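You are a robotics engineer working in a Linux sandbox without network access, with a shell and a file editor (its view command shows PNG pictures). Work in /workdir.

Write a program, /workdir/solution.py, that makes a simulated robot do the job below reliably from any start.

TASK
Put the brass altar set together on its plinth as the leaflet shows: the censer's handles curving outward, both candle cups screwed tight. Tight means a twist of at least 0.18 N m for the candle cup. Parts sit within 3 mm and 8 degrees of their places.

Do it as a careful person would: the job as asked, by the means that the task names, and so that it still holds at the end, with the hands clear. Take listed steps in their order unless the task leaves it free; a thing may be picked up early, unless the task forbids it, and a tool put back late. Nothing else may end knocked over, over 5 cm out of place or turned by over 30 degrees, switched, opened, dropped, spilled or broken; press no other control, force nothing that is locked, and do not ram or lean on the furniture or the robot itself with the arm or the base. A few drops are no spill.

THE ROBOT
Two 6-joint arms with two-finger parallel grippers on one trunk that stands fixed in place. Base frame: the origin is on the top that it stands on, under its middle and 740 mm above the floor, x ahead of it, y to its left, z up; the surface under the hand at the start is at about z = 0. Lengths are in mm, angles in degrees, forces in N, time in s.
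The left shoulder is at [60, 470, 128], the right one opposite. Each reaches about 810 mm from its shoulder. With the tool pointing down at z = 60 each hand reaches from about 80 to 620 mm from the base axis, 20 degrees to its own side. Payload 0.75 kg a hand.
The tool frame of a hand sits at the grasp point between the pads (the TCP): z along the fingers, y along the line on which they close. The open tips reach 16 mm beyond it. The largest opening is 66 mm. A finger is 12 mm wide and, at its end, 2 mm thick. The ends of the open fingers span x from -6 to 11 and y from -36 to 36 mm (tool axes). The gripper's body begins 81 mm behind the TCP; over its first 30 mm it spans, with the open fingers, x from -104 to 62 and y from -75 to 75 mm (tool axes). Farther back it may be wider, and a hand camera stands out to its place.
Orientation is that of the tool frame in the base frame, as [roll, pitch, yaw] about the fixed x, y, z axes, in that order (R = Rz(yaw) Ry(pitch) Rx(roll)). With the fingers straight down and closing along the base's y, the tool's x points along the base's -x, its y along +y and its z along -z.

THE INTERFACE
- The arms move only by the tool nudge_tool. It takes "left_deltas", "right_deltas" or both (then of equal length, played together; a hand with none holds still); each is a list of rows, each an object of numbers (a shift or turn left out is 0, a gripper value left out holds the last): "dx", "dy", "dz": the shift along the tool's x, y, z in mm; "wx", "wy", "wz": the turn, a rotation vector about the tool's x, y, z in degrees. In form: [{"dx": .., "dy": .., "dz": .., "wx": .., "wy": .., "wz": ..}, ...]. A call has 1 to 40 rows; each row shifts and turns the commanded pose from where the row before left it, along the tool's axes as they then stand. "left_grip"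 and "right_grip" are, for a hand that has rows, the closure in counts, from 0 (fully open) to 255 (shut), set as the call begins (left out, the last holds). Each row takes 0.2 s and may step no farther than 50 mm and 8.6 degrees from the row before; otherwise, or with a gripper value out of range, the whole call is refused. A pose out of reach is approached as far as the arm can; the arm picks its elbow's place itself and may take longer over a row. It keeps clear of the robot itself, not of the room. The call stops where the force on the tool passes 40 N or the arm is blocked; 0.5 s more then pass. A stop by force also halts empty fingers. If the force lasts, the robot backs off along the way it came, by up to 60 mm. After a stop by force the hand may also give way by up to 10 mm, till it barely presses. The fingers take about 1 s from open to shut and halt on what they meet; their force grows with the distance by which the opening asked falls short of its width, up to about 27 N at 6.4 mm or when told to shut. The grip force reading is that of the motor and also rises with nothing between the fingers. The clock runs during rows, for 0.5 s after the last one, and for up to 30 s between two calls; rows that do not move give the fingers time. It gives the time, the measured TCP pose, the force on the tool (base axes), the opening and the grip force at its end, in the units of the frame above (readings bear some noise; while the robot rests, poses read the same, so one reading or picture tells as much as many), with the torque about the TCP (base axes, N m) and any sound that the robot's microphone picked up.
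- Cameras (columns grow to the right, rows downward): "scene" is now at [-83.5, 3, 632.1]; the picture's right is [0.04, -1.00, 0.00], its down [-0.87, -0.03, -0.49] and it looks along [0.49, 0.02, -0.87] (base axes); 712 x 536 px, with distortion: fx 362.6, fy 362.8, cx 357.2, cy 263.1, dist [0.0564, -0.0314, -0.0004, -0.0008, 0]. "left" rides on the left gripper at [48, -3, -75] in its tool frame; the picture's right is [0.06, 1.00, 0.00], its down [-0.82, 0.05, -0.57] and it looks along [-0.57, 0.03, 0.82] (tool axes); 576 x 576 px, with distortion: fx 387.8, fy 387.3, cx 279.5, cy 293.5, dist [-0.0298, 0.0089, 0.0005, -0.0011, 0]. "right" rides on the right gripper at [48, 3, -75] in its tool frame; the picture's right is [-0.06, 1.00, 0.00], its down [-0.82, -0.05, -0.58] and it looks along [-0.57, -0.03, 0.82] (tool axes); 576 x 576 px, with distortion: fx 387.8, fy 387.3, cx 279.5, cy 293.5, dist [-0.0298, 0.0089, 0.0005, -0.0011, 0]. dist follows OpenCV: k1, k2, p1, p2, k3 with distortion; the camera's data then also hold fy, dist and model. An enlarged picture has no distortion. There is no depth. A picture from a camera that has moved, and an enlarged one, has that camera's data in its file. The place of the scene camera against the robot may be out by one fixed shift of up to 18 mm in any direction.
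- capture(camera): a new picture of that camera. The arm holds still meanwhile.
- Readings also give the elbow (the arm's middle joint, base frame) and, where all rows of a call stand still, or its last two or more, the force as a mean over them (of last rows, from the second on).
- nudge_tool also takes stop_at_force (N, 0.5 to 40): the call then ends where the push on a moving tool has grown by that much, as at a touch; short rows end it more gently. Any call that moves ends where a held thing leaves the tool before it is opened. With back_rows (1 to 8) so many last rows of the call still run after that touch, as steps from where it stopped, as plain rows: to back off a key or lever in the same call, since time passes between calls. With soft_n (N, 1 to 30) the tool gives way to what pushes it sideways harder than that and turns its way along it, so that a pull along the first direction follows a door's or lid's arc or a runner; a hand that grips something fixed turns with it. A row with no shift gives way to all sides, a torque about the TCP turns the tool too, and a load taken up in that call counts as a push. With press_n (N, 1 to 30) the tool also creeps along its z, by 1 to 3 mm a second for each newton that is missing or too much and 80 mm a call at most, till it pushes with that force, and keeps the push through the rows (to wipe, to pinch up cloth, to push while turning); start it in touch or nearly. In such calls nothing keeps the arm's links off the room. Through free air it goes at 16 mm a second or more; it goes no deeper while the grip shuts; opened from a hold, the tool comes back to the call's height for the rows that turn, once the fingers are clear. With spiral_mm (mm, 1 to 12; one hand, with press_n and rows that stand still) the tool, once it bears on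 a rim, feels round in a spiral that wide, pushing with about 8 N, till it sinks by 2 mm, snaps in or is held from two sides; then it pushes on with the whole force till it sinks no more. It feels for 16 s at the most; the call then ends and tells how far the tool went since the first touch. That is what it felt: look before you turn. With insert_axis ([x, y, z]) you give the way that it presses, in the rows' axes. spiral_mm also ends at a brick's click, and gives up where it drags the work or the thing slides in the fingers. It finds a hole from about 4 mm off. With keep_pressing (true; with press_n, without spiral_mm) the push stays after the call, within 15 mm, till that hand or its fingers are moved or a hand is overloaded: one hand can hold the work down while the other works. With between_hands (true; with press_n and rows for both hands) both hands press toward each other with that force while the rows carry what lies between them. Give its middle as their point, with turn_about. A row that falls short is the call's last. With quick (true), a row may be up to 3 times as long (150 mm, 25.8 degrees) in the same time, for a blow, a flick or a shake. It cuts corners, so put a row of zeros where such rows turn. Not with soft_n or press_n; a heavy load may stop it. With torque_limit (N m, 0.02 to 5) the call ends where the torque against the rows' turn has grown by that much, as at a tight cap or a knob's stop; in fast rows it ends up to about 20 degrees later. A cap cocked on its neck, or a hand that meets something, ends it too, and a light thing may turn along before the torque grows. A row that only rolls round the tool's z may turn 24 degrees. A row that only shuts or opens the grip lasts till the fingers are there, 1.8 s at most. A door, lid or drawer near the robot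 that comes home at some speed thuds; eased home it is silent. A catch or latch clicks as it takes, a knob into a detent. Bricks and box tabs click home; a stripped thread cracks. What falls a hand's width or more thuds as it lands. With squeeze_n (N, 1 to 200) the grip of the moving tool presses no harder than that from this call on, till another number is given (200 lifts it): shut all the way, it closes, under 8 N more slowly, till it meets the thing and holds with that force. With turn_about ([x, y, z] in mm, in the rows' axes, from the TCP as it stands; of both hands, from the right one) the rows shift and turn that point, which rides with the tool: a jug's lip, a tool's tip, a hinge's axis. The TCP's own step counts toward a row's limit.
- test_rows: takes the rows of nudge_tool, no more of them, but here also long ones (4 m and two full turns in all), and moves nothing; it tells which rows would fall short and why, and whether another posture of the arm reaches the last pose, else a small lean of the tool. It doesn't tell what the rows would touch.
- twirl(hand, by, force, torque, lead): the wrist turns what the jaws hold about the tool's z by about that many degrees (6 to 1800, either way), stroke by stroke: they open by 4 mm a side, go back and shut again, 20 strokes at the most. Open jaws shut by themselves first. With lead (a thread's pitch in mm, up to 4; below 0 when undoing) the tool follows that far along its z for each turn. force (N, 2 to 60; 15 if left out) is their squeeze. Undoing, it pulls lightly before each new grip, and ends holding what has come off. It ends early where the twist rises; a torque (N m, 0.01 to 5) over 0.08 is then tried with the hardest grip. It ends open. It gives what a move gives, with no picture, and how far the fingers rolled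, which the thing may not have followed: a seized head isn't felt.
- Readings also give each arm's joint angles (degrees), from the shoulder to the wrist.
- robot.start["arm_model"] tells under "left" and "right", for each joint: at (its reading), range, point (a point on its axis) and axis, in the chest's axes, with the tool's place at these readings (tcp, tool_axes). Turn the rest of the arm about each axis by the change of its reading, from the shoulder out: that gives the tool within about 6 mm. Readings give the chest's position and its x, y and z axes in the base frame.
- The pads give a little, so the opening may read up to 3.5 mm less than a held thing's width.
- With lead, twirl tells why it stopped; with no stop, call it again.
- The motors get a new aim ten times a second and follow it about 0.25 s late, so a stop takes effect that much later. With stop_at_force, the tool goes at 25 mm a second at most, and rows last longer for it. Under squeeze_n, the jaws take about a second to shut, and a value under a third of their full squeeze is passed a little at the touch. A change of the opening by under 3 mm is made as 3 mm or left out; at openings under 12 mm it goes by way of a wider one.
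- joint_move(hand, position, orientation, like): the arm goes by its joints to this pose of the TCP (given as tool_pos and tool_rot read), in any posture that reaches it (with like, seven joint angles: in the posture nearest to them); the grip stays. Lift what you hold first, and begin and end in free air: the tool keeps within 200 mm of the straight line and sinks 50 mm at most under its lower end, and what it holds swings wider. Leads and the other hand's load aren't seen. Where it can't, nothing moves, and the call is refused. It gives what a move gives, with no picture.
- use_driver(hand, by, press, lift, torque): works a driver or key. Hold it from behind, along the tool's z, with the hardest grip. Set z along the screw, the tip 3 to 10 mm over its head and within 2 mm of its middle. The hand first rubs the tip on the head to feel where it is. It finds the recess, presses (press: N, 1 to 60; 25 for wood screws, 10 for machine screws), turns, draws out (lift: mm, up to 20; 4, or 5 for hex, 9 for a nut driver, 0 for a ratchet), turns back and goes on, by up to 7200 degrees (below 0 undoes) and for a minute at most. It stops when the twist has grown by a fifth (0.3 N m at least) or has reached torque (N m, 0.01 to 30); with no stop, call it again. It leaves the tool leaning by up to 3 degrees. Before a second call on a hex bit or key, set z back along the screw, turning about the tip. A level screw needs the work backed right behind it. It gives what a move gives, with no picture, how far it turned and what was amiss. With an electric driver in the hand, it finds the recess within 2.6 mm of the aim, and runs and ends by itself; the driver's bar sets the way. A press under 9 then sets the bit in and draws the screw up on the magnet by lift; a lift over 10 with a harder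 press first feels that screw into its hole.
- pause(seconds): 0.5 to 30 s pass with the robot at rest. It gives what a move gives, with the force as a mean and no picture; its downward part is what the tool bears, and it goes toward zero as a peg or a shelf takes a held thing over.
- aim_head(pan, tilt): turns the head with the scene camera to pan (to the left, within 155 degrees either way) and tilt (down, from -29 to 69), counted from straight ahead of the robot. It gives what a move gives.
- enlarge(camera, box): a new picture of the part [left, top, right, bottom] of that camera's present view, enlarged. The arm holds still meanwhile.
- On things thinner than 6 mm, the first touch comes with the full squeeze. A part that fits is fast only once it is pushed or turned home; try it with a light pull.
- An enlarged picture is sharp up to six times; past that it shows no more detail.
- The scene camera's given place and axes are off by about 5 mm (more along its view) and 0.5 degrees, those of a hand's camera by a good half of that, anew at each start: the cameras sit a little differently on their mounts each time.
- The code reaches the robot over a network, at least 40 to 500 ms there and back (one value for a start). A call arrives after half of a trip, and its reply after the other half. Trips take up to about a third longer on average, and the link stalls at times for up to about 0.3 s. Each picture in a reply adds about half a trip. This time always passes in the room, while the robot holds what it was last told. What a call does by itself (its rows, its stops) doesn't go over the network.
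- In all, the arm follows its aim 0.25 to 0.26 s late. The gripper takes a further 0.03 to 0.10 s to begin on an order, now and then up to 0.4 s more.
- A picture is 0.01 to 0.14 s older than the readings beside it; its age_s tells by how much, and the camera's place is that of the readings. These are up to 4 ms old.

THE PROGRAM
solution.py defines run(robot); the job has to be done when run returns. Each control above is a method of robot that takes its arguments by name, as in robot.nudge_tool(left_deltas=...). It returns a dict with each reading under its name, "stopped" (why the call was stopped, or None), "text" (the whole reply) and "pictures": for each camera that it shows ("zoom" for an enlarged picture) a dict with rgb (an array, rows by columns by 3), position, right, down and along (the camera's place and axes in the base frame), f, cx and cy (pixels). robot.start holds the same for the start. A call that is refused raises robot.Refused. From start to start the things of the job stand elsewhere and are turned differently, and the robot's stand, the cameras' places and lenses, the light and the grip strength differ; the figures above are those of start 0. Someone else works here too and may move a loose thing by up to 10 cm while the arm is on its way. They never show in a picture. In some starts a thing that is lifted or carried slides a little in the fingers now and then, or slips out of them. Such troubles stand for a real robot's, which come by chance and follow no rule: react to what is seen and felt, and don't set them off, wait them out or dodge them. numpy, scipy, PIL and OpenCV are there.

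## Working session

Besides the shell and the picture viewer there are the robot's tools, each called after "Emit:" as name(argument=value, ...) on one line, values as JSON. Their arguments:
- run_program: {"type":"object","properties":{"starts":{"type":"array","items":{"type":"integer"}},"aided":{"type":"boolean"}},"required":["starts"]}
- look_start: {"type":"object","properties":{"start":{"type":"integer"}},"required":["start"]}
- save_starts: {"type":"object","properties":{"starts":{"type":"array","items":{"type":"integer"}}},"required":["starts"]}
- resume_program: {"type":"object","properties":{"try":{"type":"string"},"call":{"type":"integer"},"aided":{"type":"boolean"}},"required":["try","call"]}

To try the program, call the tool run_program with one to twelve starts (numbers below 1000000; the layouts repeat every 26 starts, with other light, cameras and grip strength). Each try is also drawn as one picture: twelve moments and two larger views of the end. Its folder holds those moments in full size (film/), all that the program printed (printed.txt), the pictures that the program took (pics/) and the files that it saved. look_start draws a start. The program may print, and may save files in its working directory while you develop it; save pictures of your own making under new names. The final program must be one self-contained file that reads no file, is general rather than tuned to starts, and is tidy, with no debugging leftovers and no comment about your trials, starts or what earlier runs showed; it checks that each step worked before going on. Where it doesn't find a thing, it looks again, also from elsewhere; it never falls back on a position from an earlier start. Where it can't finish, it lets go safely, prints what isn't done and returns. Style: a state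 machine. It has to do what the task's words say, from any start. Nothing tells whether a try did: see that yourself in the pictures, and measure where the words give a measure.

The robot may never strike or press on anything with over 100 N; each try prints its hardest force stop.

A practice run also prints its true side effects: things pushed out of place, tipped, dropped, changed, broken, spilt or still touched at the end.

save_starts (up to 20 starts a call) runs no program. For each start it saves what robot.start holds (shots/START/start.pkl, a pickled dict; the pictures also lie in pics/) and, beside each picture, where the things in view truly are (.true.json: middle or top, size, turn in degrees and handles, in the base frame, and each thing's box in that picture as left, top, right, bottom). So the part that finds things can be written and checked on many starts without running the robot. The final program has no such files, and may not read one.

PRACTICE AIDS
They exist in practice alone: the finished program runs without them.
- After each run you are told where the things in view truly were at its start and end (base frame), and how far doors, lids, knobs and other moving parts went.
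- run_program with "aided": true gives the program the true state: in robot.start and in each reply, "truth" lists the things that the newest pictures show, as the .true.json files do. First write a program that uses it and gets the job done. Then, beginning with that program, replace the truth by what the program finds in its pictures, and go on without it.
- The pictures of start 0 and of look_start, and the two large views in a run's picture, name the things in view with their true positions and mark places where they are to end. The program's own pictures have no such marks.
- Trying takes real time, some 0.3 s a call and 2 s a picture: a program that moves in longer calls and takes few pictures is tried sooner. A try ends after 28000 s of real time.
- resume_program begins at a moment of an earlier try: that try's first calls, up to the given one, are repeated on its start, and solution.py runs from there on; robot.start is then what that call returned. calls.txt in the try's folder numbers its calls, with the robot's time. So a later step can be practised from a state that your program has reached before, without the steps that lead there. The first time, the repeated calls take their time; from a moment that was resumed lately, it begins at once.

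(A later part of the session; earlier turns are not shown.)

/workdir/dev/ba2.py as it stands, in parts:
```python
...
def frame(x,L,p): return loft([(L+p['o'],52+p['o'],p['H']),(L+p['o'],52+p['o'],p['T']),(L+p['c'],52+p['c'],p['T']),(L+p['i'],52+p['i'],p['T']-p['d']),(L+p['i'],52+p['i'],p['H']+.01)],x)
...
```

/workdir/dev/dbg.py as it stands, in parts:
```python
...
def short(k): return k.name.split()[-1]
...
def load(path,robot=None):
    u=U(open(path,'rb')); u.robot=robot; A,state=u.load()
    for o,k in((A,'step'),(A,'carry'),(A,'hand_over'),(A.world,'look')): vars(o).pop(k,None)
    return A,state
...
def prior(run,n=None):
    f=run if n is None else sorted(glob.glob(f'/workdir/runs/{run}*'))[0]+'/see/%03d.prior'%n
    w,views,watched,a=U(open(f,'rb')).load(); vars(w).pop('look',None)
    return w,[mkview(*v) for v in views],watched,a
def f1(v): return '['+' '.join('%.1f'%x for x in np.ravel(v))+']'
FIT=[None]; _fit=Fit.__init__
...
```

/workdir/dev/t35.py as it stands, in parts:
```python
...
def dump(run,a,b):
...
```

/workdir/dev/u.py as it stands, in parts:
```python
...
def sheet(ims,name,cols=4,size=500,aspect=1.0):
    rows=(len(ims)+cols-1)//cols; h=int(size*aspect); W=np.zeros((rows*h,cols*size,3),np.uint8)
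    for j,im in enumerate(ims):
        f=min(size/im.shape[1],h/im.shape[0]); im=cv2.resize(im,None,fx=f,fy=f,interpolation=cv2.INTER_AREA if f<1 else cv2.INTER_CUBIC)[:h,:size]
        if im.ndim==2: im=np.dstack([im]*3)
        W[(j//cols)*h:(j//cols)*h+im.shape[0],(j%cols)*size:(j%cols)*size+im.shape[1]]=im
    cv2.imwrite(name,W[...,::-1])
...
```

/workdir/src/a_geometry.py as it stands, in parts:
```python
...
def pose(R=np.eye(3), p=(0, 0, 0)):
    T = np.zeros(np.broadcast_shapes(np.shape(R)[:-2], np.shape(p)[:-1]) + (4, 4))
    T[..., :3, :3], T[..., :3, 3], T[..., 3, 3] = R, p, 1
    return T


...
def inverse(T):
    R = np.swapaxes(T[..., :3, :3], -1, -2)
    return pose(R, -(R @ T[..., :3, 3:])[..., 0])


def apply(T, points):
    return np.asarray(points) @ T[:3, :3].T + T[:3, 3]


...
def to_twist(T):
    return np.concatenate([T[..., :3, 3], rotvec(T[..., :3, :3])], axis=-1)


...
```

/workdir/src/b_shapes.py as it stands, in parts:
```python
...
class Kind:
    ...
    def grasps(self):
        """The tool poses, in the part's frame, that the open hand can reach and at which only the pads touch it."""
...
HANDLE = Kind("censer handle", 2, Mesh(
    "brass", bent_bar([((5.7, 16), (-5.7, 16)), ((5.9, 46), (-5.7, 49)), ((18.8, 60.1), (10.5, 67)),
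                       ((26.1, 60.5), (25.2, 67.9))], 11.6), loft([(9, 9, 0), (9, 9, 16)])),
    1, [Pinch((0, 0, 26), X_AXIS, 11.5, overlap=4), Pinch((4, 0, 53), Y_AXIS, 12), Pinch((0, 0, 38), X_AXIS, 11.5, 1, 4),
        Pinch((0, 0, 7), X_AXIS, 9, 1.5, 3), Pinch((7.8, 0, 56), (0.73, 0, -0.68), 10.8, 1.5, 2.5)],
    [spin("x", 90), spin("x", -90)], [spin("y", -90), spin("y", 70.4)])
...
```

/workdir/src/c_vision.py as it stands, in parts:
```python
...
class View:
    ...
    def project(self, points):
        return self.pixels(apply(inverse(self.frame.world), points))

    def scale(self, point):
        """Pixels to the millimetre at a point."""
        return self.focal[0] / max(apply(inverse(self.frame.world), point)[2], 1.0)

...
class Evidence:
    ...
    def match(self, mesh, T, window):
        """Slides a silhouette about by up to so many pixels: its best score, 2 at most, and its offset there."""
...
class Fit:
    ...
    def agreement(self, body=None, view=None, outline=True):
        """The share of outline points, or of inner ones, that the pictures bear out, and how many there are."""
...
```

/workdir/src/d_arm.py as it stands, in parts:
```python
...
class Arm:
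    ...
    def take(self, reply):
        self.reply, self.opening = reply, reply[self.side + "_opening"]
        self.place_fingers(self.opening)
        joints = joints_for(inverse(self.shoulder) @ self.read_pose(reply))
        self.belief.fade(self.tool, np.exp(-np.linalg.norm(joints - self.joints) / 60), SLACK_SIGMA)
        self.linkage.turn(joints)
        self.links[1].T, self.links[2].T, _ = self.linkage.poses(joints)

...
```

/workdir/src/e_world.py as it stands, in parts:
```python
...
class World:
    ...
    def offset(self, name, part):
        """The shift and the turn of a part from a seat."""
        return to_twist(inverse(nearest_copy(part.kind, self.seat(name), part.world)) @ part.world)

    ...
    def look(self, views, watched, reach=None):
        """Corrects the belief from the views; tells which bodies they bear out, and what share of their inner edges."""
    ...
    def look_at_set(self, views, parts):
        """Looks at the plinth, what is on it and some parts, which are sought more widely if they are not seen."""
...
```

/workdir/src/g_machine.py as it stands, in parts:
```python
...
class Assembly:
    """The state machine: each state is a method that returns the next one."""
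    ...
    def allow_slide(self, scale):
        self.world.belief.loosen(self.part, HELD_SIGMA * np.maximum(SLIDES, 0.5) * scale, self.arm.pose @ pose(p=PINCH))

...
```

```bash
cd /workdir && sed -n 135,486p src/c_vision.py
```

```text
        if picture.get("dist") is not None:
            maps = cv2.initUndistortRectifyMap(K, np.asarray(picture["dist"], float), None, K,
                                               rgb.shape[1::-1], cv2.CV_32FC1)
            rgb = cv2.remap(rgb, *maps, cv2.INTER_CUBIC, borderMode=cv2.BORDER_REPLICATE)
        self.rgb = cv2.GaussianBlur(rgb.astype(np.float32), (0, 0), 0.6)

    def pixels(self, points):
        """Pixels of points given in the camera's frame."""
        return points[..., :2] / np.maximum(points[..., 2:], 1.0) * self.focal + self.centre

    def project(self, points):
        return self.pixels(apply(inverse(self.frame.world), points))

    def scale(self, point):
        """Pixels to the millimetre at a point."""
        return self.focal[0] / max(apply(inverse(self.frame.world), point)[2], 1.0)

    def rays(self, pixels):
        flat = (np.asarray(pixels, float) - self.centre) / self.focal
        return np.concatenate([flat, np.ones(flat.shape[:-1] + (1,))], axis=-1)

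    def on_level(self, pixels, z):
        """Where the lines of sight through the pixels reach the height z."""
        T = self.frame.world
        d = self.rays(pixels) @ T[:3, :3].T
        return T[:3, 3] + d * (z - T[2, 3]) / np.minimum(d[..., 2:], -1e-3)

    def holds(self, pixels, border=0):
        return np.all((pixels >= border) & (pixels <= self.size - 1 - border), axis=-1)

    def shows(self, body):
        """Whether a fair part of a body, or a large patch of it, lies in the picture."""
        points = apply(inverse(self.frame.world) @ body.world, body.mesh.sparse)
        share = np.mean(self.holds(self.pixels(points)) & (points[:, 2] > 20))
        return share > min(0.5, (25 / body.mesh.radius) ** 2)

    def sample(self, pixels):
        return cv2.remap(self.rgb, pixels.astype(np.float32), None, cv2.INTER_LINEAR, borderMode=cv2.BORDER_REPLICATE)

    @cached_property
    def tones(self):
        """For each material a map from -1 to 1 of how much a pixel looks like it."""
        logs = np.log(np.maximum(self.rgb, 0) + 12)
        red, yellow = logs[..., 0] - logs[..., 1], logs[..., 1] - logs[..., 2]
        columns, rows = np.mgrid[4:self.size[0]:8, 4:self.size[1]:8].reshape(2, -1)
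        table = on_table(self.on_level(np.c_[columns, rows], 0)) & (red + yellow < -0.2)[rows, columns]
        if table.sum() > 100:
            red = red - np.median(red[rows, columns][table]) - 0.21
            yellow = yellow - np.median(yellow[rows, columns][table]) - 0.17
        brass = (yellow - 0.6 * red - 0.27) / 0.12
        glare = np.minimum((self.rgb[..., :2].min(2) - 225) / 30, np.maximum(self.rgb @ (0, 1, -1) - 30, 10) / 25)
        maps = {"brass": np.maximum(brass, glare.astype(np.float32)),
                "red wood": np.minimum(red - 0.17, red - yellow - 0.12) / 0.1,
                "light wood": np.minimum(np.minimum(red - 0.08, yellow - 0.12), 0.15 - np.abs(yellow - red - 0.03)) / 0.06,
                "grey": (0.22 - np.abs(red + yellow - 0.11)) / 0.1,
                "paper": np.minimum((0.3 - np.abs(red + yellow - 0.11)) / 0.1, logs.mean(2) * 3 - 12.5)}
        return {material: np.clip(tone, -1, 1) for material, tone in maps.items()}

    def cast(self, bodies, pixels):
        """For each pixel the index of the nearest body (-1 for none) and its depth."""
        rays = self.rays(pixels).astype(np.float32)
        nearness, index = np.full(len(rays), 1e-6, np.float32), np.full(len(rays), -1)
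        to_camera = inverse(self.frame.world)
        for k, body in enumerate(bodies):
            vertices = apply(to_camera @ body.world, body.mesh.vertices)
            if vertices[:, 2].max() < 1:
                continue
            outline = self.pixels(vertices)
            near = np.flatnonzero(np.all((pixels >= outline.min(0)) & (pixels <= outline.max(0)), axis=1))
            if not len(near):
                continue
            a, b, c = vertices[body.mesh.faces.T]
            planes = np.array([np.cross(b, c), np.cross(c, a), np.cross(a, b)])
            volume = np.sum(planes[0] * a, axis=1)
            front = volume < -1e-3
            if not front.any():
                continue
            planes = (planes[:, front] / volume[front, None]).astype(np.float32)
            u, v, w = planes @ rays[near].T
            found = ((u + v + w) * (np.minimum(np.minimum(u, v), w) >= 0)).max(0)
            nearer = found > nearness[near]
            nearness[near[nearer]], index[near[nearer]] = found[nearer], k
        return index, 1 / nearness

    def paint(self, canvas, mesh, T, value, zoom=1.0, corner=(0, 0)):
        """Fills the silhouette of a mesh on a canvas that shows the picture, zoomed, from a corner on."""
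        T = inverse(self.frame.world) @ T
        vertices = apply(T, mesh.vertices)
        front = np.sum((mesh.normals @ T[:3, :3].T) * vertices[mesh.faces[:, 0]], axis=1) < 0
        faces = mesh.faces[front & (vertices[mesh.faces, 2].min(1) > 10)]
        pixels = (self.pixels(vertices) + 0.5) * zoom - 0.5 - corner
        for triangle in np.round(np.clip(pixels, -3e4, 3e4) * 8).astype(np.int32)[faces]:
            cv2.fillConvexPoly(canvas, triangle, value, cv2.LINE_8, 3)

    def hiding(self, body, bodies):
        """The bodies that may cover the given one or be taken for it."""
        eye = self.frame.world[:3, 3]
        distance = np.linalg.norm(body.middle - eye)
        return [other for other in bodies if other is not body and (
            other.mesh.material == body.mesh.material
            or other.mesh.material in ("black", "brass") and np.linalg.norm(other.middle - eye) < distance + 20)]


class Camera(Frame):
    """The frame of one of the robot's cameras, and its pictures."""

    def __init__(self, robot, name, T, parent):
        super().__init__(T, parent)
        self.robot, self.name = robot, name
        lens = robot.start["pictures"][name]
        self.matrix, self.distortion = lens_matrix(lens), np.asarray(lens.get("dist", np.zeros(5)), float)
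        self.resolution = np.array(lens["rgb"].shape[1::-1])

    def view(self):
        return View(self.robot.capture(camera=self.name)["pictures"][self.name], self)

    def closeup(self, point, radius):
        """An enlarged view of what lies within a radius of a point."""
        seen = np.maximum(apply(inverse(self.world), point), (-np.inf, -np.inf, 1.0))
        flat = np.clip(seen / seen[2], -1.2, 1.2)
        middle = cv2.projectPoints(flat[None], np.zeros(3), np.zeros(3), self.matrix, self.distortion)[0].ravel()
        half = np.clip(radius * self.matrix[0, 0] * np.linalg.norm(flat) / seen[2], 48, self.resolution.min() / 2 - 1)
        middle = np.clip(middle, half, self.resolution - half)
        box = [int(v) for v in np.r_[middle - half, middle + half]]
        return View(self.robot.enlarge(camera=self.name, box=box)["pictures"]["zoom"], self)


class Evidence:
    """A view's tone of one material, zoomed, and without an opinion where certain bodies are."""

    def __init__(self, view, material, hiding, zoom):
        self.view, self.zoom = view, zoom
        self.tone = cv2.resize(view.tones[material], None, fx=zoom, fy=zoom, interpolation=cv2.INTER_AREA)
        hidden = np.zeros(self.tone.shape, np.uint8)
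        for body in hiding:
            view.paint(hidden, body.mesh, body.world, 1, zoom)
        self.tone[cv2.dilate(hidden, np.ones((3, 3))) > 0] = 0

    def blobs(self, least):
        """The pixels, in the view, of each patch on the table that is larger than so many square millimetres."""
        count, labels = cv2.connectedComponents((self.tone > 0.45).astype(np.uint8))
        blobs = []
        for label in np.flatnonzero(np.bincount(labels.ravel())[1:] > 5) + 1:
            pixels = (np.argwhere(labels == label)[:, ::-1] + 0.5) / self.zoom - 0.5
            point = self.view.on_level(pixels.mean(0), 20)
            if on_table(point) and len(pixels) > least * (self.view.scale(point) * self.zoom) ** 2:
                blobs.append(pixels)
        return sorted(blobs, key=len, reverse=True)

    def match(self, mesh, T, window):
        """Slides a silhouette about by up to so many pixels: its best score, 2 at most, and its offset there."""
        window = int(window * self.zoom) + 1
        pixels = self.view.project(apply(T, mesh.vertices)) * self.zoom
        low, high = (np.clip(p, -window, np.array(self.tone.shape[::-1]) + window).astype(int)
                     for p in (pixels.min(0), pixels.max(0)))
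        corner, size = low - 5, high - low + 11
        inside = np.zeros(size[::-1], np.uint8)
        self.view.paint(inside, mesh, T, 1, self.zoom, corner)
        if not inside.any():
            return 0.0, np.zeros(2)
        ring = cv2.dilate(inside, np.ones((7, 7))) - inside
        template = (inside / inside.sum() - ring / max(ring.sum(), 1)).astype(np.float32)
        patch = cv2.warpAffine(self.tone, np.c_[np.eye(2), window - corner], tuple(map(int, size + 2 * window)))
        _, score, _, best = cv2.minMaxLoc(cv2.matchTemplate(patch, template, cv2.TM_CCORR))
        return score, (np.array(best) - window) / self.zoom


# ---------------------------------------------------------------- fitting shapes to pictures

# The mix of the logarithms of red, green and blue by which a material stands out from the others.
STANDS_OUT = {"brass": (0, 1, -1), "red wood": (1, -1, 0), "light wood": (1, 0, -1), "paper": (1, 0, -0.5),
              "black": (-0.3, -0.25, -0.25)}
# Rounded, varnished edges mirror the table, which blurs the outline by so many millimetres.
OUTLINE_BLUR = {"red wood": 0.6, "light wood": 0.4}
# Brass that is seen at a flat angle mirrors the table. Below the first angle it looks dull, below the second like the table.
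DULL, GRAZING = np.sin(np.radians([33, 16]))
Marks = namedtuple("Marks", "view body points normals targets weights outline found")


def mirrors_table(body, bodies):
    """Whether a body is of brass and has no other brass under it."""
    return body.mesh.material == "brass" and all(np.hypot(*(other.middle - body.middle)[:2]) > other.mesh.radius + 10
                                                 for other in bodies if other is not body and other.mesh.material == "brass")


def edge_samples(view, body, bodies, spacing=5.0):
    """Visible points on a body's edges, their normals in the picture, and which of them are an outline of its colour."""
    mesh = body.mesh
    T = inverse(view.frame.world) @ body.world
    vertices = apply(T, mesh.vertices)
    facing = -np.sum((mesh.normals @ T[:3, :3].T)[mesh.sides] * unit(vertices[mesh.edges[:, :1]]), axis=2)
    front = facing > 0
    drawn = ((front[:, 0] != front[:, 1]) | (mesh.creased & front.all(1))) & (vertices[mesh.edges, 2].min(1) > 15)
    mirroring = front & mesh.exposed[mesh.sides] & mesh.creased[:, None] & mirrors_table(body, bodies)
    dull, grazing = (mirroring & (facing < limit) for limit in (DULL, GRAZING))
    fading, faint = (front.all(1) & (dull.sum(1) == 1))[drawn], np.all(grazing | ~front, axis=1)[drawn]
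    edges = mesh.edges[drawn]
    ends = view.pixels(vertices[edges])
    lengths = np.linalg.norm(ends[:, 1] - ends[:, 0], axis=1)
    total = np.cumsum(lengths)
    places = np.arange(spacing / 2, lengths.sum(), max(spacing, lengths.sum() / 1200))
    k = np.searchsorted(total, places)
    along = 1 - (total[k] - places) / lengths[k]
    a, b = vertices[edges[k].T]
    points = a + (b - a) * (along * a[:, 2] / (along * a[:, 2] + (1 - along) * b[:, 2]))[:, None]
    normals = unit(ends[k, 1] - ends[k, 0])[:, ::-1] * (1, -1)
    inside = view.holds(view.pixels(points), 5)
    points, normals, k = points[inside], normals[inside], k[inside]
    pixels = view.pixels(points)
    index, depth = view.cast(bodies, np.vstack([pixels, pixels + 1.5 * normals, pixels - 1.5 * normals]))
    index, depth = index.reshape(3, -1), depth.reshape(3, -1)
    alike = np.array([other.mesh.material in (mesh.material, "black") for other in bodies] + [False])[index[1:]]
    alike &= ~faint[k] & ~(fading[k] & (depth[1:] > depth[:0:-1]))
    mine = index[1:] == bodies.index(body)
    covered = (~mine & (depth[1:] < points[:, 2] - 4)).any(0)
    visible = (depth[0] > points[:, 2] - 0.7) & mine.any(0) & ~covered
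    normals = np.where((alike[0] & ~alike[1])[:, None], -normals, normals)
    return apply(inverse(T), points[visible]), normals[visible], (alike[0] != alike[1])[visible]


def agreed_offsets(strength, offsets, normals, reach):
    """The offsets along the normals that come from the one shift which lays most edges on steps."""
    line = np.linspace(-reach, reach, 2 * int(min(2 * reach, 12)) + 1)
    shifts = np.stack(np.meshgrid(line, line), axis=-1).reshape(-1, 2)
    columns = np.clip(np.round((normals @ shifts.T - offsets[0]) * 2), 0, len(offsets) - 1).astype(int)
    scores = np.take_along_axis(strength, columns, axis=1).sum(0)
    return normals @ shifts[np.argmax(scores * (1 - 0.15 * np.sum(shifts ** 2, axis=1) / reach ** 2))]


def find_edges(view, body, samples, reach):
    """Looks along the normals of a body's edges for the matching steps in the picture."""
    points, normals, outline = samples
    if not len(points):
        return None
    material, scale = body.mesh.material, view.scale(apply(body.world, points.mean(0)))
    pixels = view.project(apply(body.world, points))
    steps = np.arange(-np.ceil(reach) - 4, np.ceil(reach) + 4.1, 0.5)
    line = pixels[:, None] + normals[:, None] * steps[:, None]
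    tangent = (normals[:, ::-1] * (1, -1))[:, None]
    colours = sum(view.sample(line + tangent * t) for t in (-1.5, 0, 1.5)) / 3
    logs = np.log(colours + 12)
    ratio = logs @ np.array(STANDS_OUT[material], np.float32)
    drop = (ratio[:, :-6] - ratio[:, 6:]) / 0.22
    change = np.linalg.norm(logs[:, :-4] - logs[:, 4:], axis=2)[:, 1:-1] / 0.22
    strength = np.maximum(np.where(outline[:, None], drop, change), 0)
    offsets = steps[3:-3]
    blur = 0.4 ** 2 + (scale * np.where(outline, OUTLINE_BLUR.get(material, 0.15), 0.15)) ** 2
    trust = np.where(outline, 1.0, 0.4) / blur
    apart = offsets - agreed_offsets(np.sqrt(strength) * np.sqrt(trust[:, None]), offsets, normals, reach)[:, None]
    peak = np.zeros(strength.shape, bool)
    peak[:, 1:-1] = (strength[:, 1:-1] >= strength[:, :-2]) & (strength[:, 1:-1] > strength[:, 2:])
    window = np.where(outline, np.maximum(0.7 * reach, 4 * np.sqrt(blur)), 2.0)[:, None]
    score = np.tanh(strength / 1.5) * np.exp(-0.5 * (apart / window) ** 2) * peak * (np.abs(apart) <= window)
    best, rows = score.argmax(1), np.arange(len(points))
    found = (score[rows, best] > 0) & (strength[rows, best] > 0.55)

    # The edge lies where the colour changes fastest; a parabola gives the fraction of a pixel.
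    patch = colours[rows[:, None], np.clip(best[:, None] + 3 + np.arange(-5, 6), 0, len(steps) - 1)]
    slope = np.einsum("nkc,nc->nk", patch[:, 2:] - patch[:, :-2], unit(patch[:, 8] - patch[:, 2]))
    top = slope[:, 2:-2].argmax(1) + 2
    before, middle, after = (slope[rows, top + d] for d in (-1, 0, 1))
    fraction = np.clip(0.5 * (before - after) / np.minimum(before - 2 * middle + after, -1e-6), -1, 1)
    offset = offsets[best] + 0.5 * (top - 4 + fraction)

    # Neighbouring points share their errors, so the outline and the inner edges count as a limited number of them.
    weights = found * np.tanh(strength[rows, best] / 1.5) * (outline | (reach < 10 and material != "black"))
    weights *= trust / (1 + np.where(outline, weights[outline].sum(), weights[~outline].sum()) / 30)
    return Marks(view, body, points, normals, pixels + normals * offset[:, None], weights, outline, found)


def misses(marks):
    """How far, in pixels, each edge point lies from the step that was found for it."""
    return np.sum((marks.view.project(apply(marks.body.world, marks.points)) - marks.targets) * marks.normals, axis=1)


class Fit:
    """Corrects a belief until the edges of bodies match the views: each sighting is a view and a body."""

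    def __init__(self, belief, sightings, bodies, reach=None):
        self.belief = belief
        self.prior = np.linalg.inv(belief.covariance)
        self.moved = np.zeros(len(self.prior))
        reach = reach or self.align(sightings, bodies)
        for reach in [r for r in (30, 20, 12, 7, 4, 3, 2.5) if r <= reach]:
            marks = (find_edges(view, body, edge_samples(view, body, bodies), reach) for view, body in sightings)
            self.marks = [m for m in marks if m]
            for tolerance in (reach, reach * 0.6, reach * 0.45):
                information = self.adjust(tolerance)

        # A correction that is very large or fits poorly may be a mistake, so later pictures are left free to undo it.
        self.surprise = np.sqrt(self.moved @ self.prior @ self.moved)
        suspicion = max(0.5 - 8 / max(self.surprise, 4) ** 2, min(1, (0.8 - self.agreement()[0]) / 0.2))
        belief.covariance = np.linalg.inv(information) + suspicion * np.outer(self.moved, self.moved)

    def move(self, step):
        self.belief.move(step)
        self.moved += step

    def levers(self, view, body, points, directions):
        """How many pixels the unknowns move points of a body along directions in the picture."""
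        camera, points = view.frame.world, apply(body.world, points)
        seen = apply(inverse(camera), points)
        slopes = directions * view.focal / np.maximum(seen[:, 2:], 20)
        slopes = np.c_[slopes, -np.sum(slopes * seen[:, :2], axis=1) / np.maximum(seen[:, 2], 20)]
        return self.belief.levers(body, view.frame, points, slopes @ camera[:3, :3].T)

    def align(self, sightings, bodies):
        """Slides uncertain bodies onto their colours, and tells how far their edges may still be out."""
        covariance = self.belief.covariance.copy()

        def spread(view, body, point):
            J = self.levers(view, body, np.array([point, point]), np.eye(2))
            return J, J @ covariance @ J.T

        for view, body in sightings:
            J, S = spread(view, body, body.mesh.middle)
            window = 3.5 * np.sqrt(np.linalg.eigvalsh(S)[-1])
            if window > 10 and body.mesh.material in view.tones:
                size = body.mesh.radius * view.scale(body.middle)
                evidence = Evidence(view, body.mesh.material, view.hiding(body, bodies), min(1.0, 60 / size))
                score, offset = evidence.match(body.mesh, body.world, min(window, 200))
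                if score > 0.4:
                    gain = covariance @ J.T @ np.linalg.inv(S + np.eye(2) * (1.5 + 0.02 * size) ** 2)
                    self.move(gain @ offset)
                    covariance -= gain @ J @ covariance
        variances = [np.trace(spread(view, body, corner)[1]) for view, body in sightings
                     for corner in (body.mesh.low, body.mesh.high)]
        return max(7, 3 * np.sqrt(max(variances, default=0)))

    def adjust(self, tolerance):
        """One robust least-squares step."""
        information, pull = self.prior.copy(), self.prior @ self.moved
        for marks in self.marks:
            J = self.levers(marks.view, marks.body, marks.points, marks.normals)
            used = np.flatnonzero(J.any(0))
            J, miss = J[:, used], misses(marks)
            weights = marks.weights / (1 + (miss / tolerance) ** 2) ** 2
            information[np.ix_(used, used)] += J.T @ (J * weights[:, None])
            pull[used] += J.T @ (miss * weights)
        self.move(-np.linalg.solve(information, pull))
        return information

    def agreement(self, body=None, view=None, outline=True):
        """The share of outline points, or of inner ones, that the pictures bear out, and how many there are."""
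        hits = count = 0
        for marks in self.marks:
            if body in (None, marks.body) and view in (None, marks.view):
                blur = OUTLINE_BLUR.get(marks.body.mesh.material, 0.15) * marks.view.scale(marks.body.middle)
                chosen = marks.outline == outline
                hits += np.sum(chosen & marks.found & (np.abs(misses(marks)) < 1 + 2 * blur))
                count += np.sum(chosen)
        return hits / max(count, 1), count
```

```bash
cd /workdir/dev && cat > zm.py <<'E'
"""Zoomed crops round the held part, plain and with the found edges: zm.py RUN n_view ..."""
from dbg import *
import dbg
ims=[]
for a in sys.argv[2:]:
    n,i=map(int,a.split('_')); w,views,watched,args=prior(sys.argv[1],n); w.look(views,watched,*args); v=views[i]; v.frame=v.camera
    part=watched[0]; c=v.project(part.middle); r=int(v.scale(part.middle)*part.mesh.radius*1.05); x,y=c.astype(int); S=5
    raw=cv2.resize((255*(v.rgb.clip(0,255)/255)**.7).astype(np.uint8),None,fx=S,fy=S,interpolation=cv2.INTER_CUBIC); o=raw.copy()
    for m in FIT[0].marks:
        if m.body is part and m.view is v:
            for p,t,f,ol in zip(v.project(apply(part.world,m.points)),m.targets,m.found,m.outline):
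                cv2.circle(o,tuple(((p+.5)*S).astype(int)),3,(255,0,255) if ol else (0,255,255),-1)
                if f: cv2.circle(o,tuple(((t+.5)*S).astype(int)),2,(255,0,0),-1)
    ims+=[f[max(0,y-r)*S:(y+r)*S,max(0,x-r)*S:(x+r)*S] for f in (raw,o)]
    print(n,'in hand',f1(to_twist(part.T)),f1(part.T[:3,:3]*10))
sheet(ims,'/tmp/x.png',4,480,1)
E
python zm.py 032_start158 56_0 56_2 56_1 129_2
```

```text
56 in hand [-0.9 4.0 62.9 176.4 1.5 -2.0] [10.0 0.2 -0.2 0.2 -10.0 -0.6 -0.2 0.6 -10.0]
56 in hand [-0.9 4.0 62.9 176.4 1.5 -2.0] [10.0 0.2 -0.2 0.2 -10.0 -0.6 -0.2 0.6 -10.0]
56 in hand [-0.9 4.0 62.9 176.4 1.5 -2.0] [10.0 0.2 -0.2 0.2 -10.0 -0.6 -0.2 0.6 -10.0]
129 in hand [59.3 -0.3 38.4 -0.5 2.7 0.5] [10.0 -0.1 0.5 0.1 10.0 0.1 -0.5 -0.1 10.0]
```

View /tmp/x.png

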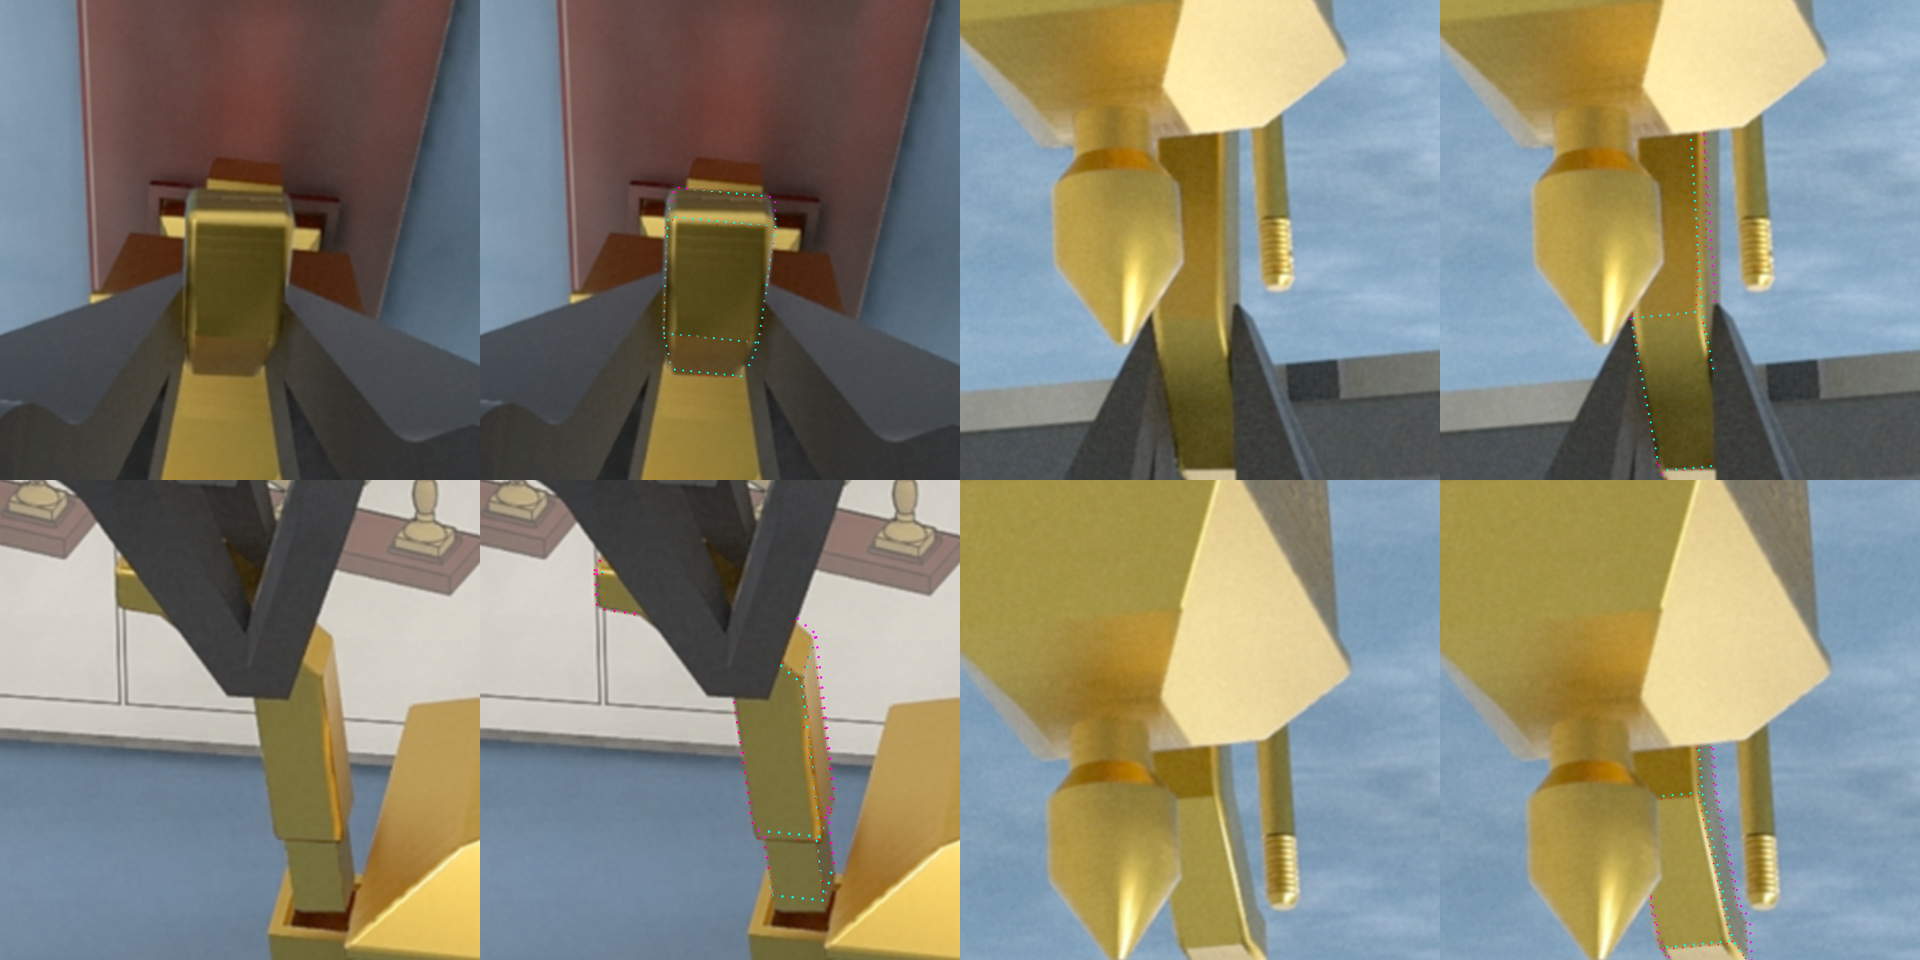

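```bash
cd /workdir/dev && cat > t108.py <<'E'
"""how far the held part's estimate is from square between the pads"""
from dbg import *
import collections
S=collections.defaultdict(list)
def skew(part):
    G=part.kind.grasps.poses; held=inverse(part.T)
    if part.kind.round:
        y=held[:3,1]; t=np.degrees(np.arcsin(y[2]))
        ax=part.T[:3,2]; return np.array([part.T[1,3]+ax[1]*part.kind.pinches[0].point[2],t,0])
    C=(part.kind.copies[:,None]@G).reshape(-1,4,4); d,a=gap(C,held); T0=inverse(C[np.argmin(d+a)])
    P_=pose(p=PINCH); D=inverse(P_)@part.T@inverse(T0)@P_
    return np.array([D[1,3],np.degrees(D[2,1]),-np.degrees(D[0,1])])
for pat in sys.argv[1:]:
  for r in sorted(glob.glob(f'/workdir/runs/{pat}*')):
    fs=sorted(glob.glob(r+'/snap/*'),key=os.path.getmtime); k=0
    for f,nx in zip(fs,fs[1:]):
        if f.endswith('carry.pkl'): k=0
        if f.endswith('_insert.pkl'):
            k+=1; A,st=load(f); S[short(A.part.kind)].append((r[-3:],int(os.path.basename(f)[:4]),k,'release' in nx,*skew(A.part)))
pickle.dump(S,open('/tmp/skew.pkl','wb'))
for k,v in S.items():
    for ok in(True,False):
        o=np.array([x[4:] for x in v if x[2]==1 and x[3]==ok]).reshape(-1,3)
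        if len(o): print(f'{k:7s}',ok,len(o),'mean',f1(o.mean(0)),'sd',f1(o.std(0)),'max',f1(np.abs(o).max(0)))
print([(x[0],x[1],x[3],f1(x[4:])) for x in S['handle'] if abs(x[5])>1.3 and x[2]==1 or x[2]==1 and not x[3]])
E
python t108.py 029 032
```

```text
foot    True 47 mean [0.0 -0.0 0.5] sd [0.0 0.1 2.5] max [0.1 0.6 17.5]
foot    False 1 mean [-0.0 0.1 -0.3] sd [0.0 0.0 0.0] max [0.0 0.1 0.3]
stand   True 23 mean [0.0 -0.1 -0.0] sd [0.0 0.1 0.1] max [0.1 0.3 0.2]
stand   False 1 mean [0.1 0.0 -0.1] sd [0.0 0.0 0.0] max [0.1 0.0 0.1]
bowl    True 24 mean [-0.0 0.0 0.0] sd [0.3 0.3 0.2] max [1.4 0.6 0.4]
lid     True 24 mean [0.0 -0.1 0.0] sd [0.0 0.2 0.8] max [0.2 0.5 3.3]
handle  True 42 mean [0.1 -0.0 -0.3] sd [0.2 0.8 0.5] max [0.6 2.5 2.1]
handle  False 10 mean [0.4 -1.6 0.4] sd [0.4 1.4 0.7] max [0.9 3.4 1.6]
stem    True 45 mean [0.0 0.0 0.0] sd [0.1 0.5 0.0] max [0.7 2.4 0.0]
stem    False 3 mean [-0.0 0.6 0.0] sd [0.0 0.5 0.0] max [0.1 1.3 0.0]
dish    True 47 mean [-0.0 -0.1 0.0] sd [0.0 0.3 0.0] max [0.1 1.1 0.0]
dish    False 1 mean [-0.0 -0.2 0.0] sd [0.0 0.0 0.0] max [0.0 0.2 0.0]
cup     True 45 mean [-0.0 -0.0 0.0] sd [0.1 0.4 0.0] max [0.2 0.8 0.0]
cup     False 5 mean [-0.0 -0.6 0.0] sd [0.1 0.5 0.0] max [0.2 1.3 0.0]
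[('130', 398, True, '[0.4 1.3 -0.9]'), ('132', 350, True, '[0.6 -2.5 0.5]'), ('133', 332, True, '[0.5 -1.4 -0.5]'), ('135', 375, True, '[-0.4 1.3 -0.1]'), ('137', 403, False, '[0.4 -1.2 0.0]'), ('151', 322, False, '[0.1 -0.2 -0.6]'), ('155', 308, True, '[-0.3 1.4 -0.3]'), ('158', 358, False, '[0.7 -3.4 1.2]'), ('158', 503, False, '[0.6 -3.1 0.8]'), ('158', 646, False, '[0.7 -2.8 1.0]'), ('158', 753, False, '[0.8 -2.3 1.6]'), ('159', 314, False, '[0.9 -1.5 -0.5]'), ('159', 407, False, '[0.7 -2.1 0.1]'), ('160', 317, False, '[0.0 -0.2 0.1]'), ('161', 355, False, '[-0.3 1.0 -0.0]'), ('163', 420, True, '[0.5 -2.2 -0.2]')]
```

```bash
cd /workdir/dev && cat rp.py t88.py t89.py log.py; sed -n 150,213p ../src/a_geometry.py
```

```text
"""Replays one state of a run offline from its snapshot, with the recorded replies: rp.py RUN snapname"""
from dbg import *
class Replay:
    Refused=KeyboardInterrupt
    def __init__(s,run,n):
        s.log=pickle.load(open(run+'/log.pkl','rb')); base=int(sorted(os.listdir(run+'/snap'))[0][:4]); s.i=n-base
        fs=sorted(glob.glob(run+'/pics/*.png'),key=lambda f:int(os.path.basename(f).split('_')[0])); idx=[i for i,e in enumerate(s.log) if e[0] in('capture','enlarge')]
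        s.files=dict(zip(idx,fs[-len(idx):]))
    def __getattr__(s,name):
        def g(**k):
            while s.log[s.i][0]!=name:
                if name not in('enlarge',) and s.log[s.i][0]=='enlarge': s.i+=1
                elif name=='enlarge': s.i-=1; print('  (no such enlargement)')
                else: raise SystemExit(f'{name} vs {s.log[s.i][0]}')
            r=dict(s.log[s.i][2])
            if s.i in s.files:
                f=s.files[s.i]; p=json.load(open(f[:-3]+'json')); p['rgb']=cv2.imread(f)[...,::-1]; r['pictures']={f.split('_')[-1][:-4]:p}
            s.i+=1; return r
        return g
def replay(run,snap):
    run=sorted(glob.glob('/workdir/runs/'+run+'*'))[0]; f=sorted(glob.glob(run+'/snap/'+snap+'*'))[0]
    return load(f,Replay(run,int(os.path.basename(f)[:4])))
if __name__=='__main__':
    ims=[]; _r=World.rate; _a=World.add_fitted; last=[]
    def add_fitted(s,view,g):
        t,f=_a(s,view,g); last[:]=[f1(t.middle),'tilt %.0f'%angle_between(t.world[:3,2],UP),draw(view,s.bodies,[t])]; return t,f
    def rate(s,view,g):
        o=_r(s,view,g); print('      guess',short(g.kind),'%.2f -> %.2f'%(g.score,o),*last[:2]); ims.append(last[2]); return o
    World.rate=rate; World.add_fitted=add_fitted
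    for snap in sys.argv[2:]:
        A,state=replay(sys.argv[1],snap); print(snap,state); print(getattr(A,state)())
    if ims: sheet(ims[:12],'/tmp/x.png',4,400,.8)
"""Replays a sample of all looks: how many bodies are borne out, and how well"""
from dbg import *
import re
from multiprocessing import Pool
def jobs(pats,share):
  rng=np.random.default_rng(1)
  for pat in pats:
    for run in sorted(glob.glob('/workdir/runs/'+pat+'*')):
        st=None
        for l in open(run+'/trace.txt'):
            m=re.match(r'\[(\d+) .*?\] (\w+)',l)
            if m: st=m[2]
            m=re.match(r'   look (\d+) ',l)
            if m and st!='begin' and rng.random()<share: yield run,int(m[1]),st
def one(job):
    run,n,st=job
    w,views,watched,a=prior(run+'/see/%03d.prior'%n); part=watched[0]; seen=w.look(views,watched,*a); f=FIT[0]
    if not hasattr(part,'kind'): return None
    return run[-3:],n,st,short(part.kind),part in seen,f.agreement(part)[0],f.agreement(part,outline=False)[0],f.surprise,len(seen),part.world
if __name__=='__main__':
    with Pool(2) as p: R=[r for r in p.map(one,list(jobs(sys.argv[3:],float(sys.argv[2]))),4) if r]
    pickle.dump(R,open(f'/tmp/t88_{sys.argv[1]}.pkl','wb'))
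    for k in sorted({r[3] for r in R}):
        q=np.array([r[4:9] for r in R if r[3]==k],float); print(k,len(q),q.mean(0).round(3))
import pickle,numpy as np
from dbg import *
a,b=(pickle.load(open(f'/tmp/t88_{k}.pkl','rb')) for k in sys.argv[1:3])
D=sorted([(y[5]+y[6]-x[5]-x[6],x[0],x[1],x[2],x[3],x[5],y[5],x[6],y[6],x[8],y[8],*gap(x[9],y[9])) for x,y in zip(a,b)])
for d in D[:8]+D[-6:]: print(*[('%.2f'%v if isinstance(v,float) else v) for v in d])
print('pose change',np.percentile([d[-2] for d in D],[50,90,99]).round(2),np.percentile([d[-1] for d in D],[50,90,99]).round(2))
"""A robot wrapper that records every picture, and a replayer."""
import pickle,sys,time
class Recorder:
    def __init__(s,robot): s._r=robot; s.start=robot.start; s.Refused=robot.Refused; s.log=[]; s.truth=robot.start.get('truth'); s.clock=0
    def __getattr__(s,name):
        f=getattr(s._r,name)
        def g(**k):
            r=f(**k); s.log.append((name,k,r)); s.clock=r.get('clock',s.clock)
            if r.get('truth'): s.truth=r['truth']
            return r
        return g
    def dump(s,name='log.pkl'): pickle.dump((s.start,s.log),open(name,'wb'))
    lower = [(radius * max(np.sin(a), 0.05), radius * (1 - np.cos(a))) for a in arc]
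    profile = lower + [(r, height - z) for r, z in lower[::-1]]
    return skin([np.c_[corners + r * np.c_[np.cos(around), np.sin(around)], np.full(len(around), z)] for r, z in profile])


def lathe(profile, segments=24):
    """A turned solid whose profile is given as (radius, z)."""
    t = np.arange(segments) * 2 * np.pi / segments
    return skin([np.c_[r * np.cos(t), r * np.sin(t), np.full(segments, z)] for r, z in profile])


def tube(profile, segments=24):
    """A turned solid with a bore: its profile is a closed loop."""
    vertices, faces = lathe(profile + profile[:1], segments)
    count = len(profile) * segments
    return vertices[:count], faces[:2 * count] % count


def bent_bar(sides, thickness):
    """A flat bar in the xz plane through pairs of (outer, inner) points."""
    h = thickness / 2
    return skin([[(a[0], h, a[1]), (b[0], h, b[1]), (b[0], -h, b[1]), (a[0], -h, a[1])] for a, b in sides])


class Mesh:
    """Solids of one material, the main one first, with what is needed to draw them and to keep clear of them."""

    def __init__(self, material, *solids, spacing=3.0):
        self.material, self.spacing = material, spacing
        offsets = np.cumsum([0] + [len(v) for v, _ in solids])
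        self.vertices = np.vstack([v for v, _ in solids])
        self.faces = np.vstack([f + o for (_, f), o in zip(solids, offsets)])
        a, b, c = self.vertices[self.faces.T]
        self.normals = unit(np.cross(b - a, c - a))
        owners = {}
        for k, face in enumerate(self.faces.tolist()):
            for i, j in zip(face, face[1:] + face[:1]):
                owners.setdefault((min(i, j), max(i, j)), []).append(k)
        edges, sides = np.array(list(owners)), np.array(list(owners.values()))
        bend = np.sum(self.normals[sides[:, 0]] * self.normals[sides[:, 1]], axis=1)
        keep = bend < 0.9999
        self.edges, self.sides, self.creased = edges[keep], sides[keep], bend[keep] < 0.88
        planes, (main_vertices, main_faces) = np.sum(a * self.normals, axis=1), solids[0]
        self.exposed = ((main_vertices @ self.normals.T).max(0) < planes + 0.3) & (np.arange(len(a)) < len(main_faces))
        self.low, self.high = self.vertices.min(0), self.vertices.max(0)
        self.middle = (self.low + self.high) / 2
        self.radius = np.linalg.norm(self.vertices - self.middle, axis=1).max()

    @cached_property
    def cloud(self):
        """Points that cover the surface about a spacing apart."""
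        points = []
        for corners in self.vertices[self.faces]:
            lengths = np.linalg.norm(corners - np.roll(corners, 1, axis=0), axis=1)
            a, b, tip = np.roll(corners, 1 - lengths.argmin(), axis=0)
            u, v = (np.linspace(0, 1, int(1.5 * n / self.spacing) + 2) for n in (lengths.min(), lengths.max()))
            base = a + (b - a) * u[:, None]
            points.append((base + (tip - base) * v[:, None, None]).reshape(-1, 3))
        points = np.vstack(points)
        return points[np.unique(np.floor(points / self.spacing), axis=0, return_index=True)[1]]

    @cached_property
    def sparse(self):
        return self.cloud[::1 + len(self.cloud) // 400]
```

```bash
cd /workdir/dev && cat > t109.py <<'E'
"""Replays the looks of each insertion with the belief carried over: t109.py TAG kinds|all RUNS. In the seat the offset should be nil."""
from dbg import *
import re,dbg
from multiprocessing import Pool
Assembly.look_at_seat=dbg._seat
def jobs(kinds,pats):
  for pat in pats:
    for run in sorted(glob.glob('/workdir/runs/'+pat+'*')):
        seg=None
        for l in open(run+'/trace.txt'):
            m=re.match(r'\[(\d+) .*?\] (\w+) ?(.*)',l)
            if m:
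                st=m[2]; fresh=True
                if st=='carry':
                    if seg is None: seg=[run,int(m[1]),m[3].split()[-1],[]]
                    seg[3].append((0,'carry'))
                elif st=='release' and seg:
                    if kinds=='all' or seg[2] in kinds: yield seg
                    seg=None
                elif st in('set_down','reach','hand_over'): seg=None
            if l.startswith('      offset'): fresh=True
            m=re.match(r'   look (\d+) ',l)
            if m and seg and st in('align','insert') and fresh: seg[3].append((int(m[1]),st)); fresh=False
def one(job):
    run,n,kind,looks=job
    A,_=load(run+'/snap/%04d_carry.pkl'%n); w=A.world; A.place=A.moves[0].subject; out=[]; slide=0
    if os.environ.get('PREP'): exec(os.environ['PREP'])
    for k,st in looks:
        if st=='carry': slide=1; continue
        o,views,watched,a=prior(run+'/see/%03d.prior'%k)
        for arm,old in zip(w.arms,o.arms): arm.take(old.reply)
        w.head.T=o.head.T
        cams={c.name:c for c in(w.eye,*(a.camera for a in w.arms))}
        for v in views: v.camera=v.frame=cams[v.frame.name]
        if slide: A.allow_slide(1); slide=0
        A.allow_slide(.2 if st=='align' else .4)
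        seen=w.look_at_set(views,[A.part]); f=FIT[0]
        out.append((k,st,A.part in seen,w.offset(A.place,A.part),f.agreement(A.part)[0],f.agreement(A.part,outline=False)[0]))
    return run[-3:],n,kind,out
if __name__=='__main__':
    J=sorted(jobs(sys.argv[2],sys.argv[3:]),key=lambda j:-len(j[3]))
    with Pool(2) as p: R=p.map(one,J,1)
    pickle.dump(R,open(f'/tmp/t109_{sys.argv[1]}.pkl','wb'))
    for k in sorted({r[2] for r in R}):
        q=[r for r in R if r[2]==k]; o=np.array([r[3][-1][3] for r in q]); d=np.hypot(o[:,0],o[:,1]); w=np.argsort(-d)[:4]
        print(f'{k:7s}',len(q),'rms',np.sqrt((o[:,:2]**2).mean(0)).round(2),'z %.2f sd %.2f'%(o[:,2].mean(),o[:,2].std()),'unseen',sum(not x[2] for r in q for x in r[3]),'agree',np.mean([x[4:] for r in q for x in r[3][:3]],0).round(3),' '.join('%s:%d:%.1f'%(*q[i][:2],d[i]) for i in w))
E
export OMP_NUM_THREADS=1 OPENBLAS_NUM_THREADS=1; cp -r ../src ../old/src_032; time python t109.py v0 all 029 032
```

```text
bowl    24 rms [0.46 0.53] z 0.26 sd 0.21 unseen 0 agree [0.92 0.78] 155:187:1.1 137:221:1.0 154:210:0.9 164:251:0.8
cup     48 rms [0.52 0.74] z 1.02 sd 0.61 unseen 0 agree [0.92 0.92] 154:1420:4.8 163:1062:1.3 133:670:1.1 162:689:1.0
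dish    48 rms [0.55 0.32] z 0.26 sd 0.49 unseen 0 agree [0.87 0.92] 148:560:1.2 161:631:1.2 133:630:1.1 151:589:1.1
foot    48 rms [0.58 0.39] z 0.77 sd 0.32 unseen 0 agree [0.93 0.68] 136:110:2.0 133:68:1.2 159:68:1.2 137:113:1.0
handle  48 rms [0.73 0.89] z 0.50 sd 0.65 unseen 0 agree [0.84 0.82] 158:341:3.2 159:300:2.8 146:444:2.5 163:402:2.2
lid     24 rms [0.51 0.47] z 0.16 sd 0.26 unseen 0 agree [0.9  0.88] 160:240:1.1 163:337:1.0 165:250:1.0 148:232:0.9
stand   24 rms [0.85 0.35] z 0.20 sd 0.36 unseen 0 agree [0.83 0.92] 137:159:3.6 131:158:1.0 146:156:0.9 134:187:0.8
stem    48 rms [0.38 0.4 ] z 0.10 sd 0.44 unseen 0 agree [0.91 0.96] 155:411:0.9 164:471:0.8 151:437:0.8 132:447:0.8
real	8m55.524s
user	17m35.845s
sys	0m1.607s
```

```bash
cd /workdir/dev && export OMP_NUM_THREADS=1 OPENBLAS_NUM_THREADS=1; cat > /tmp/p2.py <<'E'
import c_vision
if not hasattr(c_vision,'_mt'): c_vision._mt=c_vision.mirrors_table
c_vision.mirrors_table=lambda body,bodies: c_vision._mt(body,bodies) or body.mesh is HANDLE.mesh
E
time PREP="$(cat /tmp/p2.py)" python t109.py v2 handle 029 032; python - <<'E'
import pickle,numpy as np
for t in('v0','v2'):
    R=pickle.load(open(f'/tmp/t109_{t}.pkl','rb'))
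    for r in R:
        if r[2]=='handle' and (r[0],r[1]) in(('158',341),('159',300),('146',444),('163',402)):
            print(t,r[0],' '.join('%.1f/%.1f'%(x[3][1],x[3][3]) for x in r[3][:7]),'...',r[3][-1][3].round(1))
E
```

```text
v0 158 -2.1/-2.6 -0.3/-0.7 0.1/0.4 2.0/0.0 -0.6/-0.1 -0.3/0.0 1.4/0.0 ... [ 0.9 -3.1  0.8 -0.2 -0.1 -0.5]
v0 159 0.1/-0.9 0.1/-0.2 -0.5/0.3 2.6/-0.2 0.4/-0.1 -0.7/0.1 3.6/0.5 ... [ 0.9 -2.6  0.5 -0.3 -2.2 -1.5]
v0 163 -3.3/-2.1 -0.9/-0.2 -0.9/-0.5 -1.8/-0.2 ... [ 1.2 -1.8  0.6 -0.2 -1.  -1.5]
v0 146 0.0/0.6 0.1/0.1 -0.0/0.2 ... [ 2.5 -0.  -0.1  0.2 -2.6 -0.1]multiprocessing.pool.RemoteTraceback: 
"""
Traceback (most recent call last):
  File "/workdir/dev/t109.py", line 37, in one
    seen=w.look_at_set(views,[A.part]); f=FIT[0]
  File "/workdir/src/e_world.py", line 181, in look_at_set
    seen = self.look(views, watched)
  File "/workdir/src/e_world.py", line 147, in look
    fit = Fit(self.belief, sightings, self.bodies, reach)
  File "/workdir/dev/dbg.py", line 37, in fit_logged
    def fit_logged(s,*a,**k): FIT[0]=s; _fit(s,*a,**k)
                                        ~~~~^^^^^^^^^^
  File "/workdir/src/c_vision.py", line 420, in __init__
    self.marks = [m for m in marks if m]
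                             ^^^^^
  File "/workdir/src/c_vision.py", line 419, in <genexpr>
    marks = (find_edges(view, body, edge_samples(view, body, bodies), reach) for view, body in sightings)
                                    ~~~~~~~~~~~~^^^^^^^^^^^^^^^^^^^^
  File "/workdir/src/c_vision.py", line 328, in edge_samples
    mirroring = front & mesh.exposed[mesh.sides] & mesh.creased[:, None] & mirrors_table(body, bodies)
                                                                           ~~~~~~~~~~~~~^^^^^^^^^^^^^^
  File "<string>", line 3, in <lambda>
NameError: name 'c_vision' is not defined
"""

The above exception was the direct cause of the following exception:

Traceback (most recent call last):
  File "/workdir/dev/t109.py", line 42, in <module>
    with Pool(2) as p: R=p.map(one,J,1)
                         ~~~~~^^^^^^^^^
NameError: name 'c_vision' is not defined

real	0m5.939s
user	0m9.854s
sys	0m0.800s
Traceback (most recent call last):
  File "<stdin>", line 3, in <module>
FileNotFoundError: [Errno 2] No such file or directory: '/tmp/t109_v2.pkl'
```

```bash
cd /workdir/dev && export OMP_NUM_THREADS=1 OPENBLAS_NUM_THREADS=1; sed -i "s/exec(os.environ\['PREP'\])/exec(os.environ['PREP'],globals())/" t109.py; cat > t110.py <<'E'
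import pickle,numpy as np,sys
for t in sys.argv[1:]:
    R=pickle.load(open(f'/tmp/t109_{t}.pkl','rb'))
    for r in R:
        if r[2]=='handle' and (r[0],r[1]) in(('158',341),('159',300),('146',444),('163',402)):
            print(t,r[0],' '.join('%.1f/%.1f'%(x[3][1],x[3][3]) for x in r[3][:7]),'...',r[3][-1][3].round(1))
E
time PREP="$(cat /tmp/p2.py)" python t109.py v2 handle 029 032; python t110.py v2
```

```text
handle  48 rms [0.51 0.39] z 1.22 sd 1.62 unseen 0 agree [0.79 0.87] 137:391:1.1 133:314:1.1 162:321:1.1 162:417:1.0
v2 158 1.2/0.3 3.8/3.2 4.2/4.2 6.4/4.1 3.8/3.9 4.2/4.1 5.8/4.0 ... [-0.4  0.8  1.7  3.2  0.8  0.5]
v2 159 2.9/1.5 3.1/2.4 2.6/2.9 5.9/2.7 3.8/2.8 2.8/2.9 7.0/3.4 ... [-0.2  0.8  1.2  2.8 -1.3 -0.9]
v2 163 -1.4/-0.7 1.2/1.4 1.4/1.4 0.3/1.8 ... [-0.6  0.3  1.7  1.8  1.6 -0.7]
v2 146 0.0/0.6 0.1/0.1 -0.1/0.2 ... [-0.1 -0.1  0.7  0.2  0.6 -0. ]
real	2m37.434s
user	4m54.111s
sys	0m0.546s
```

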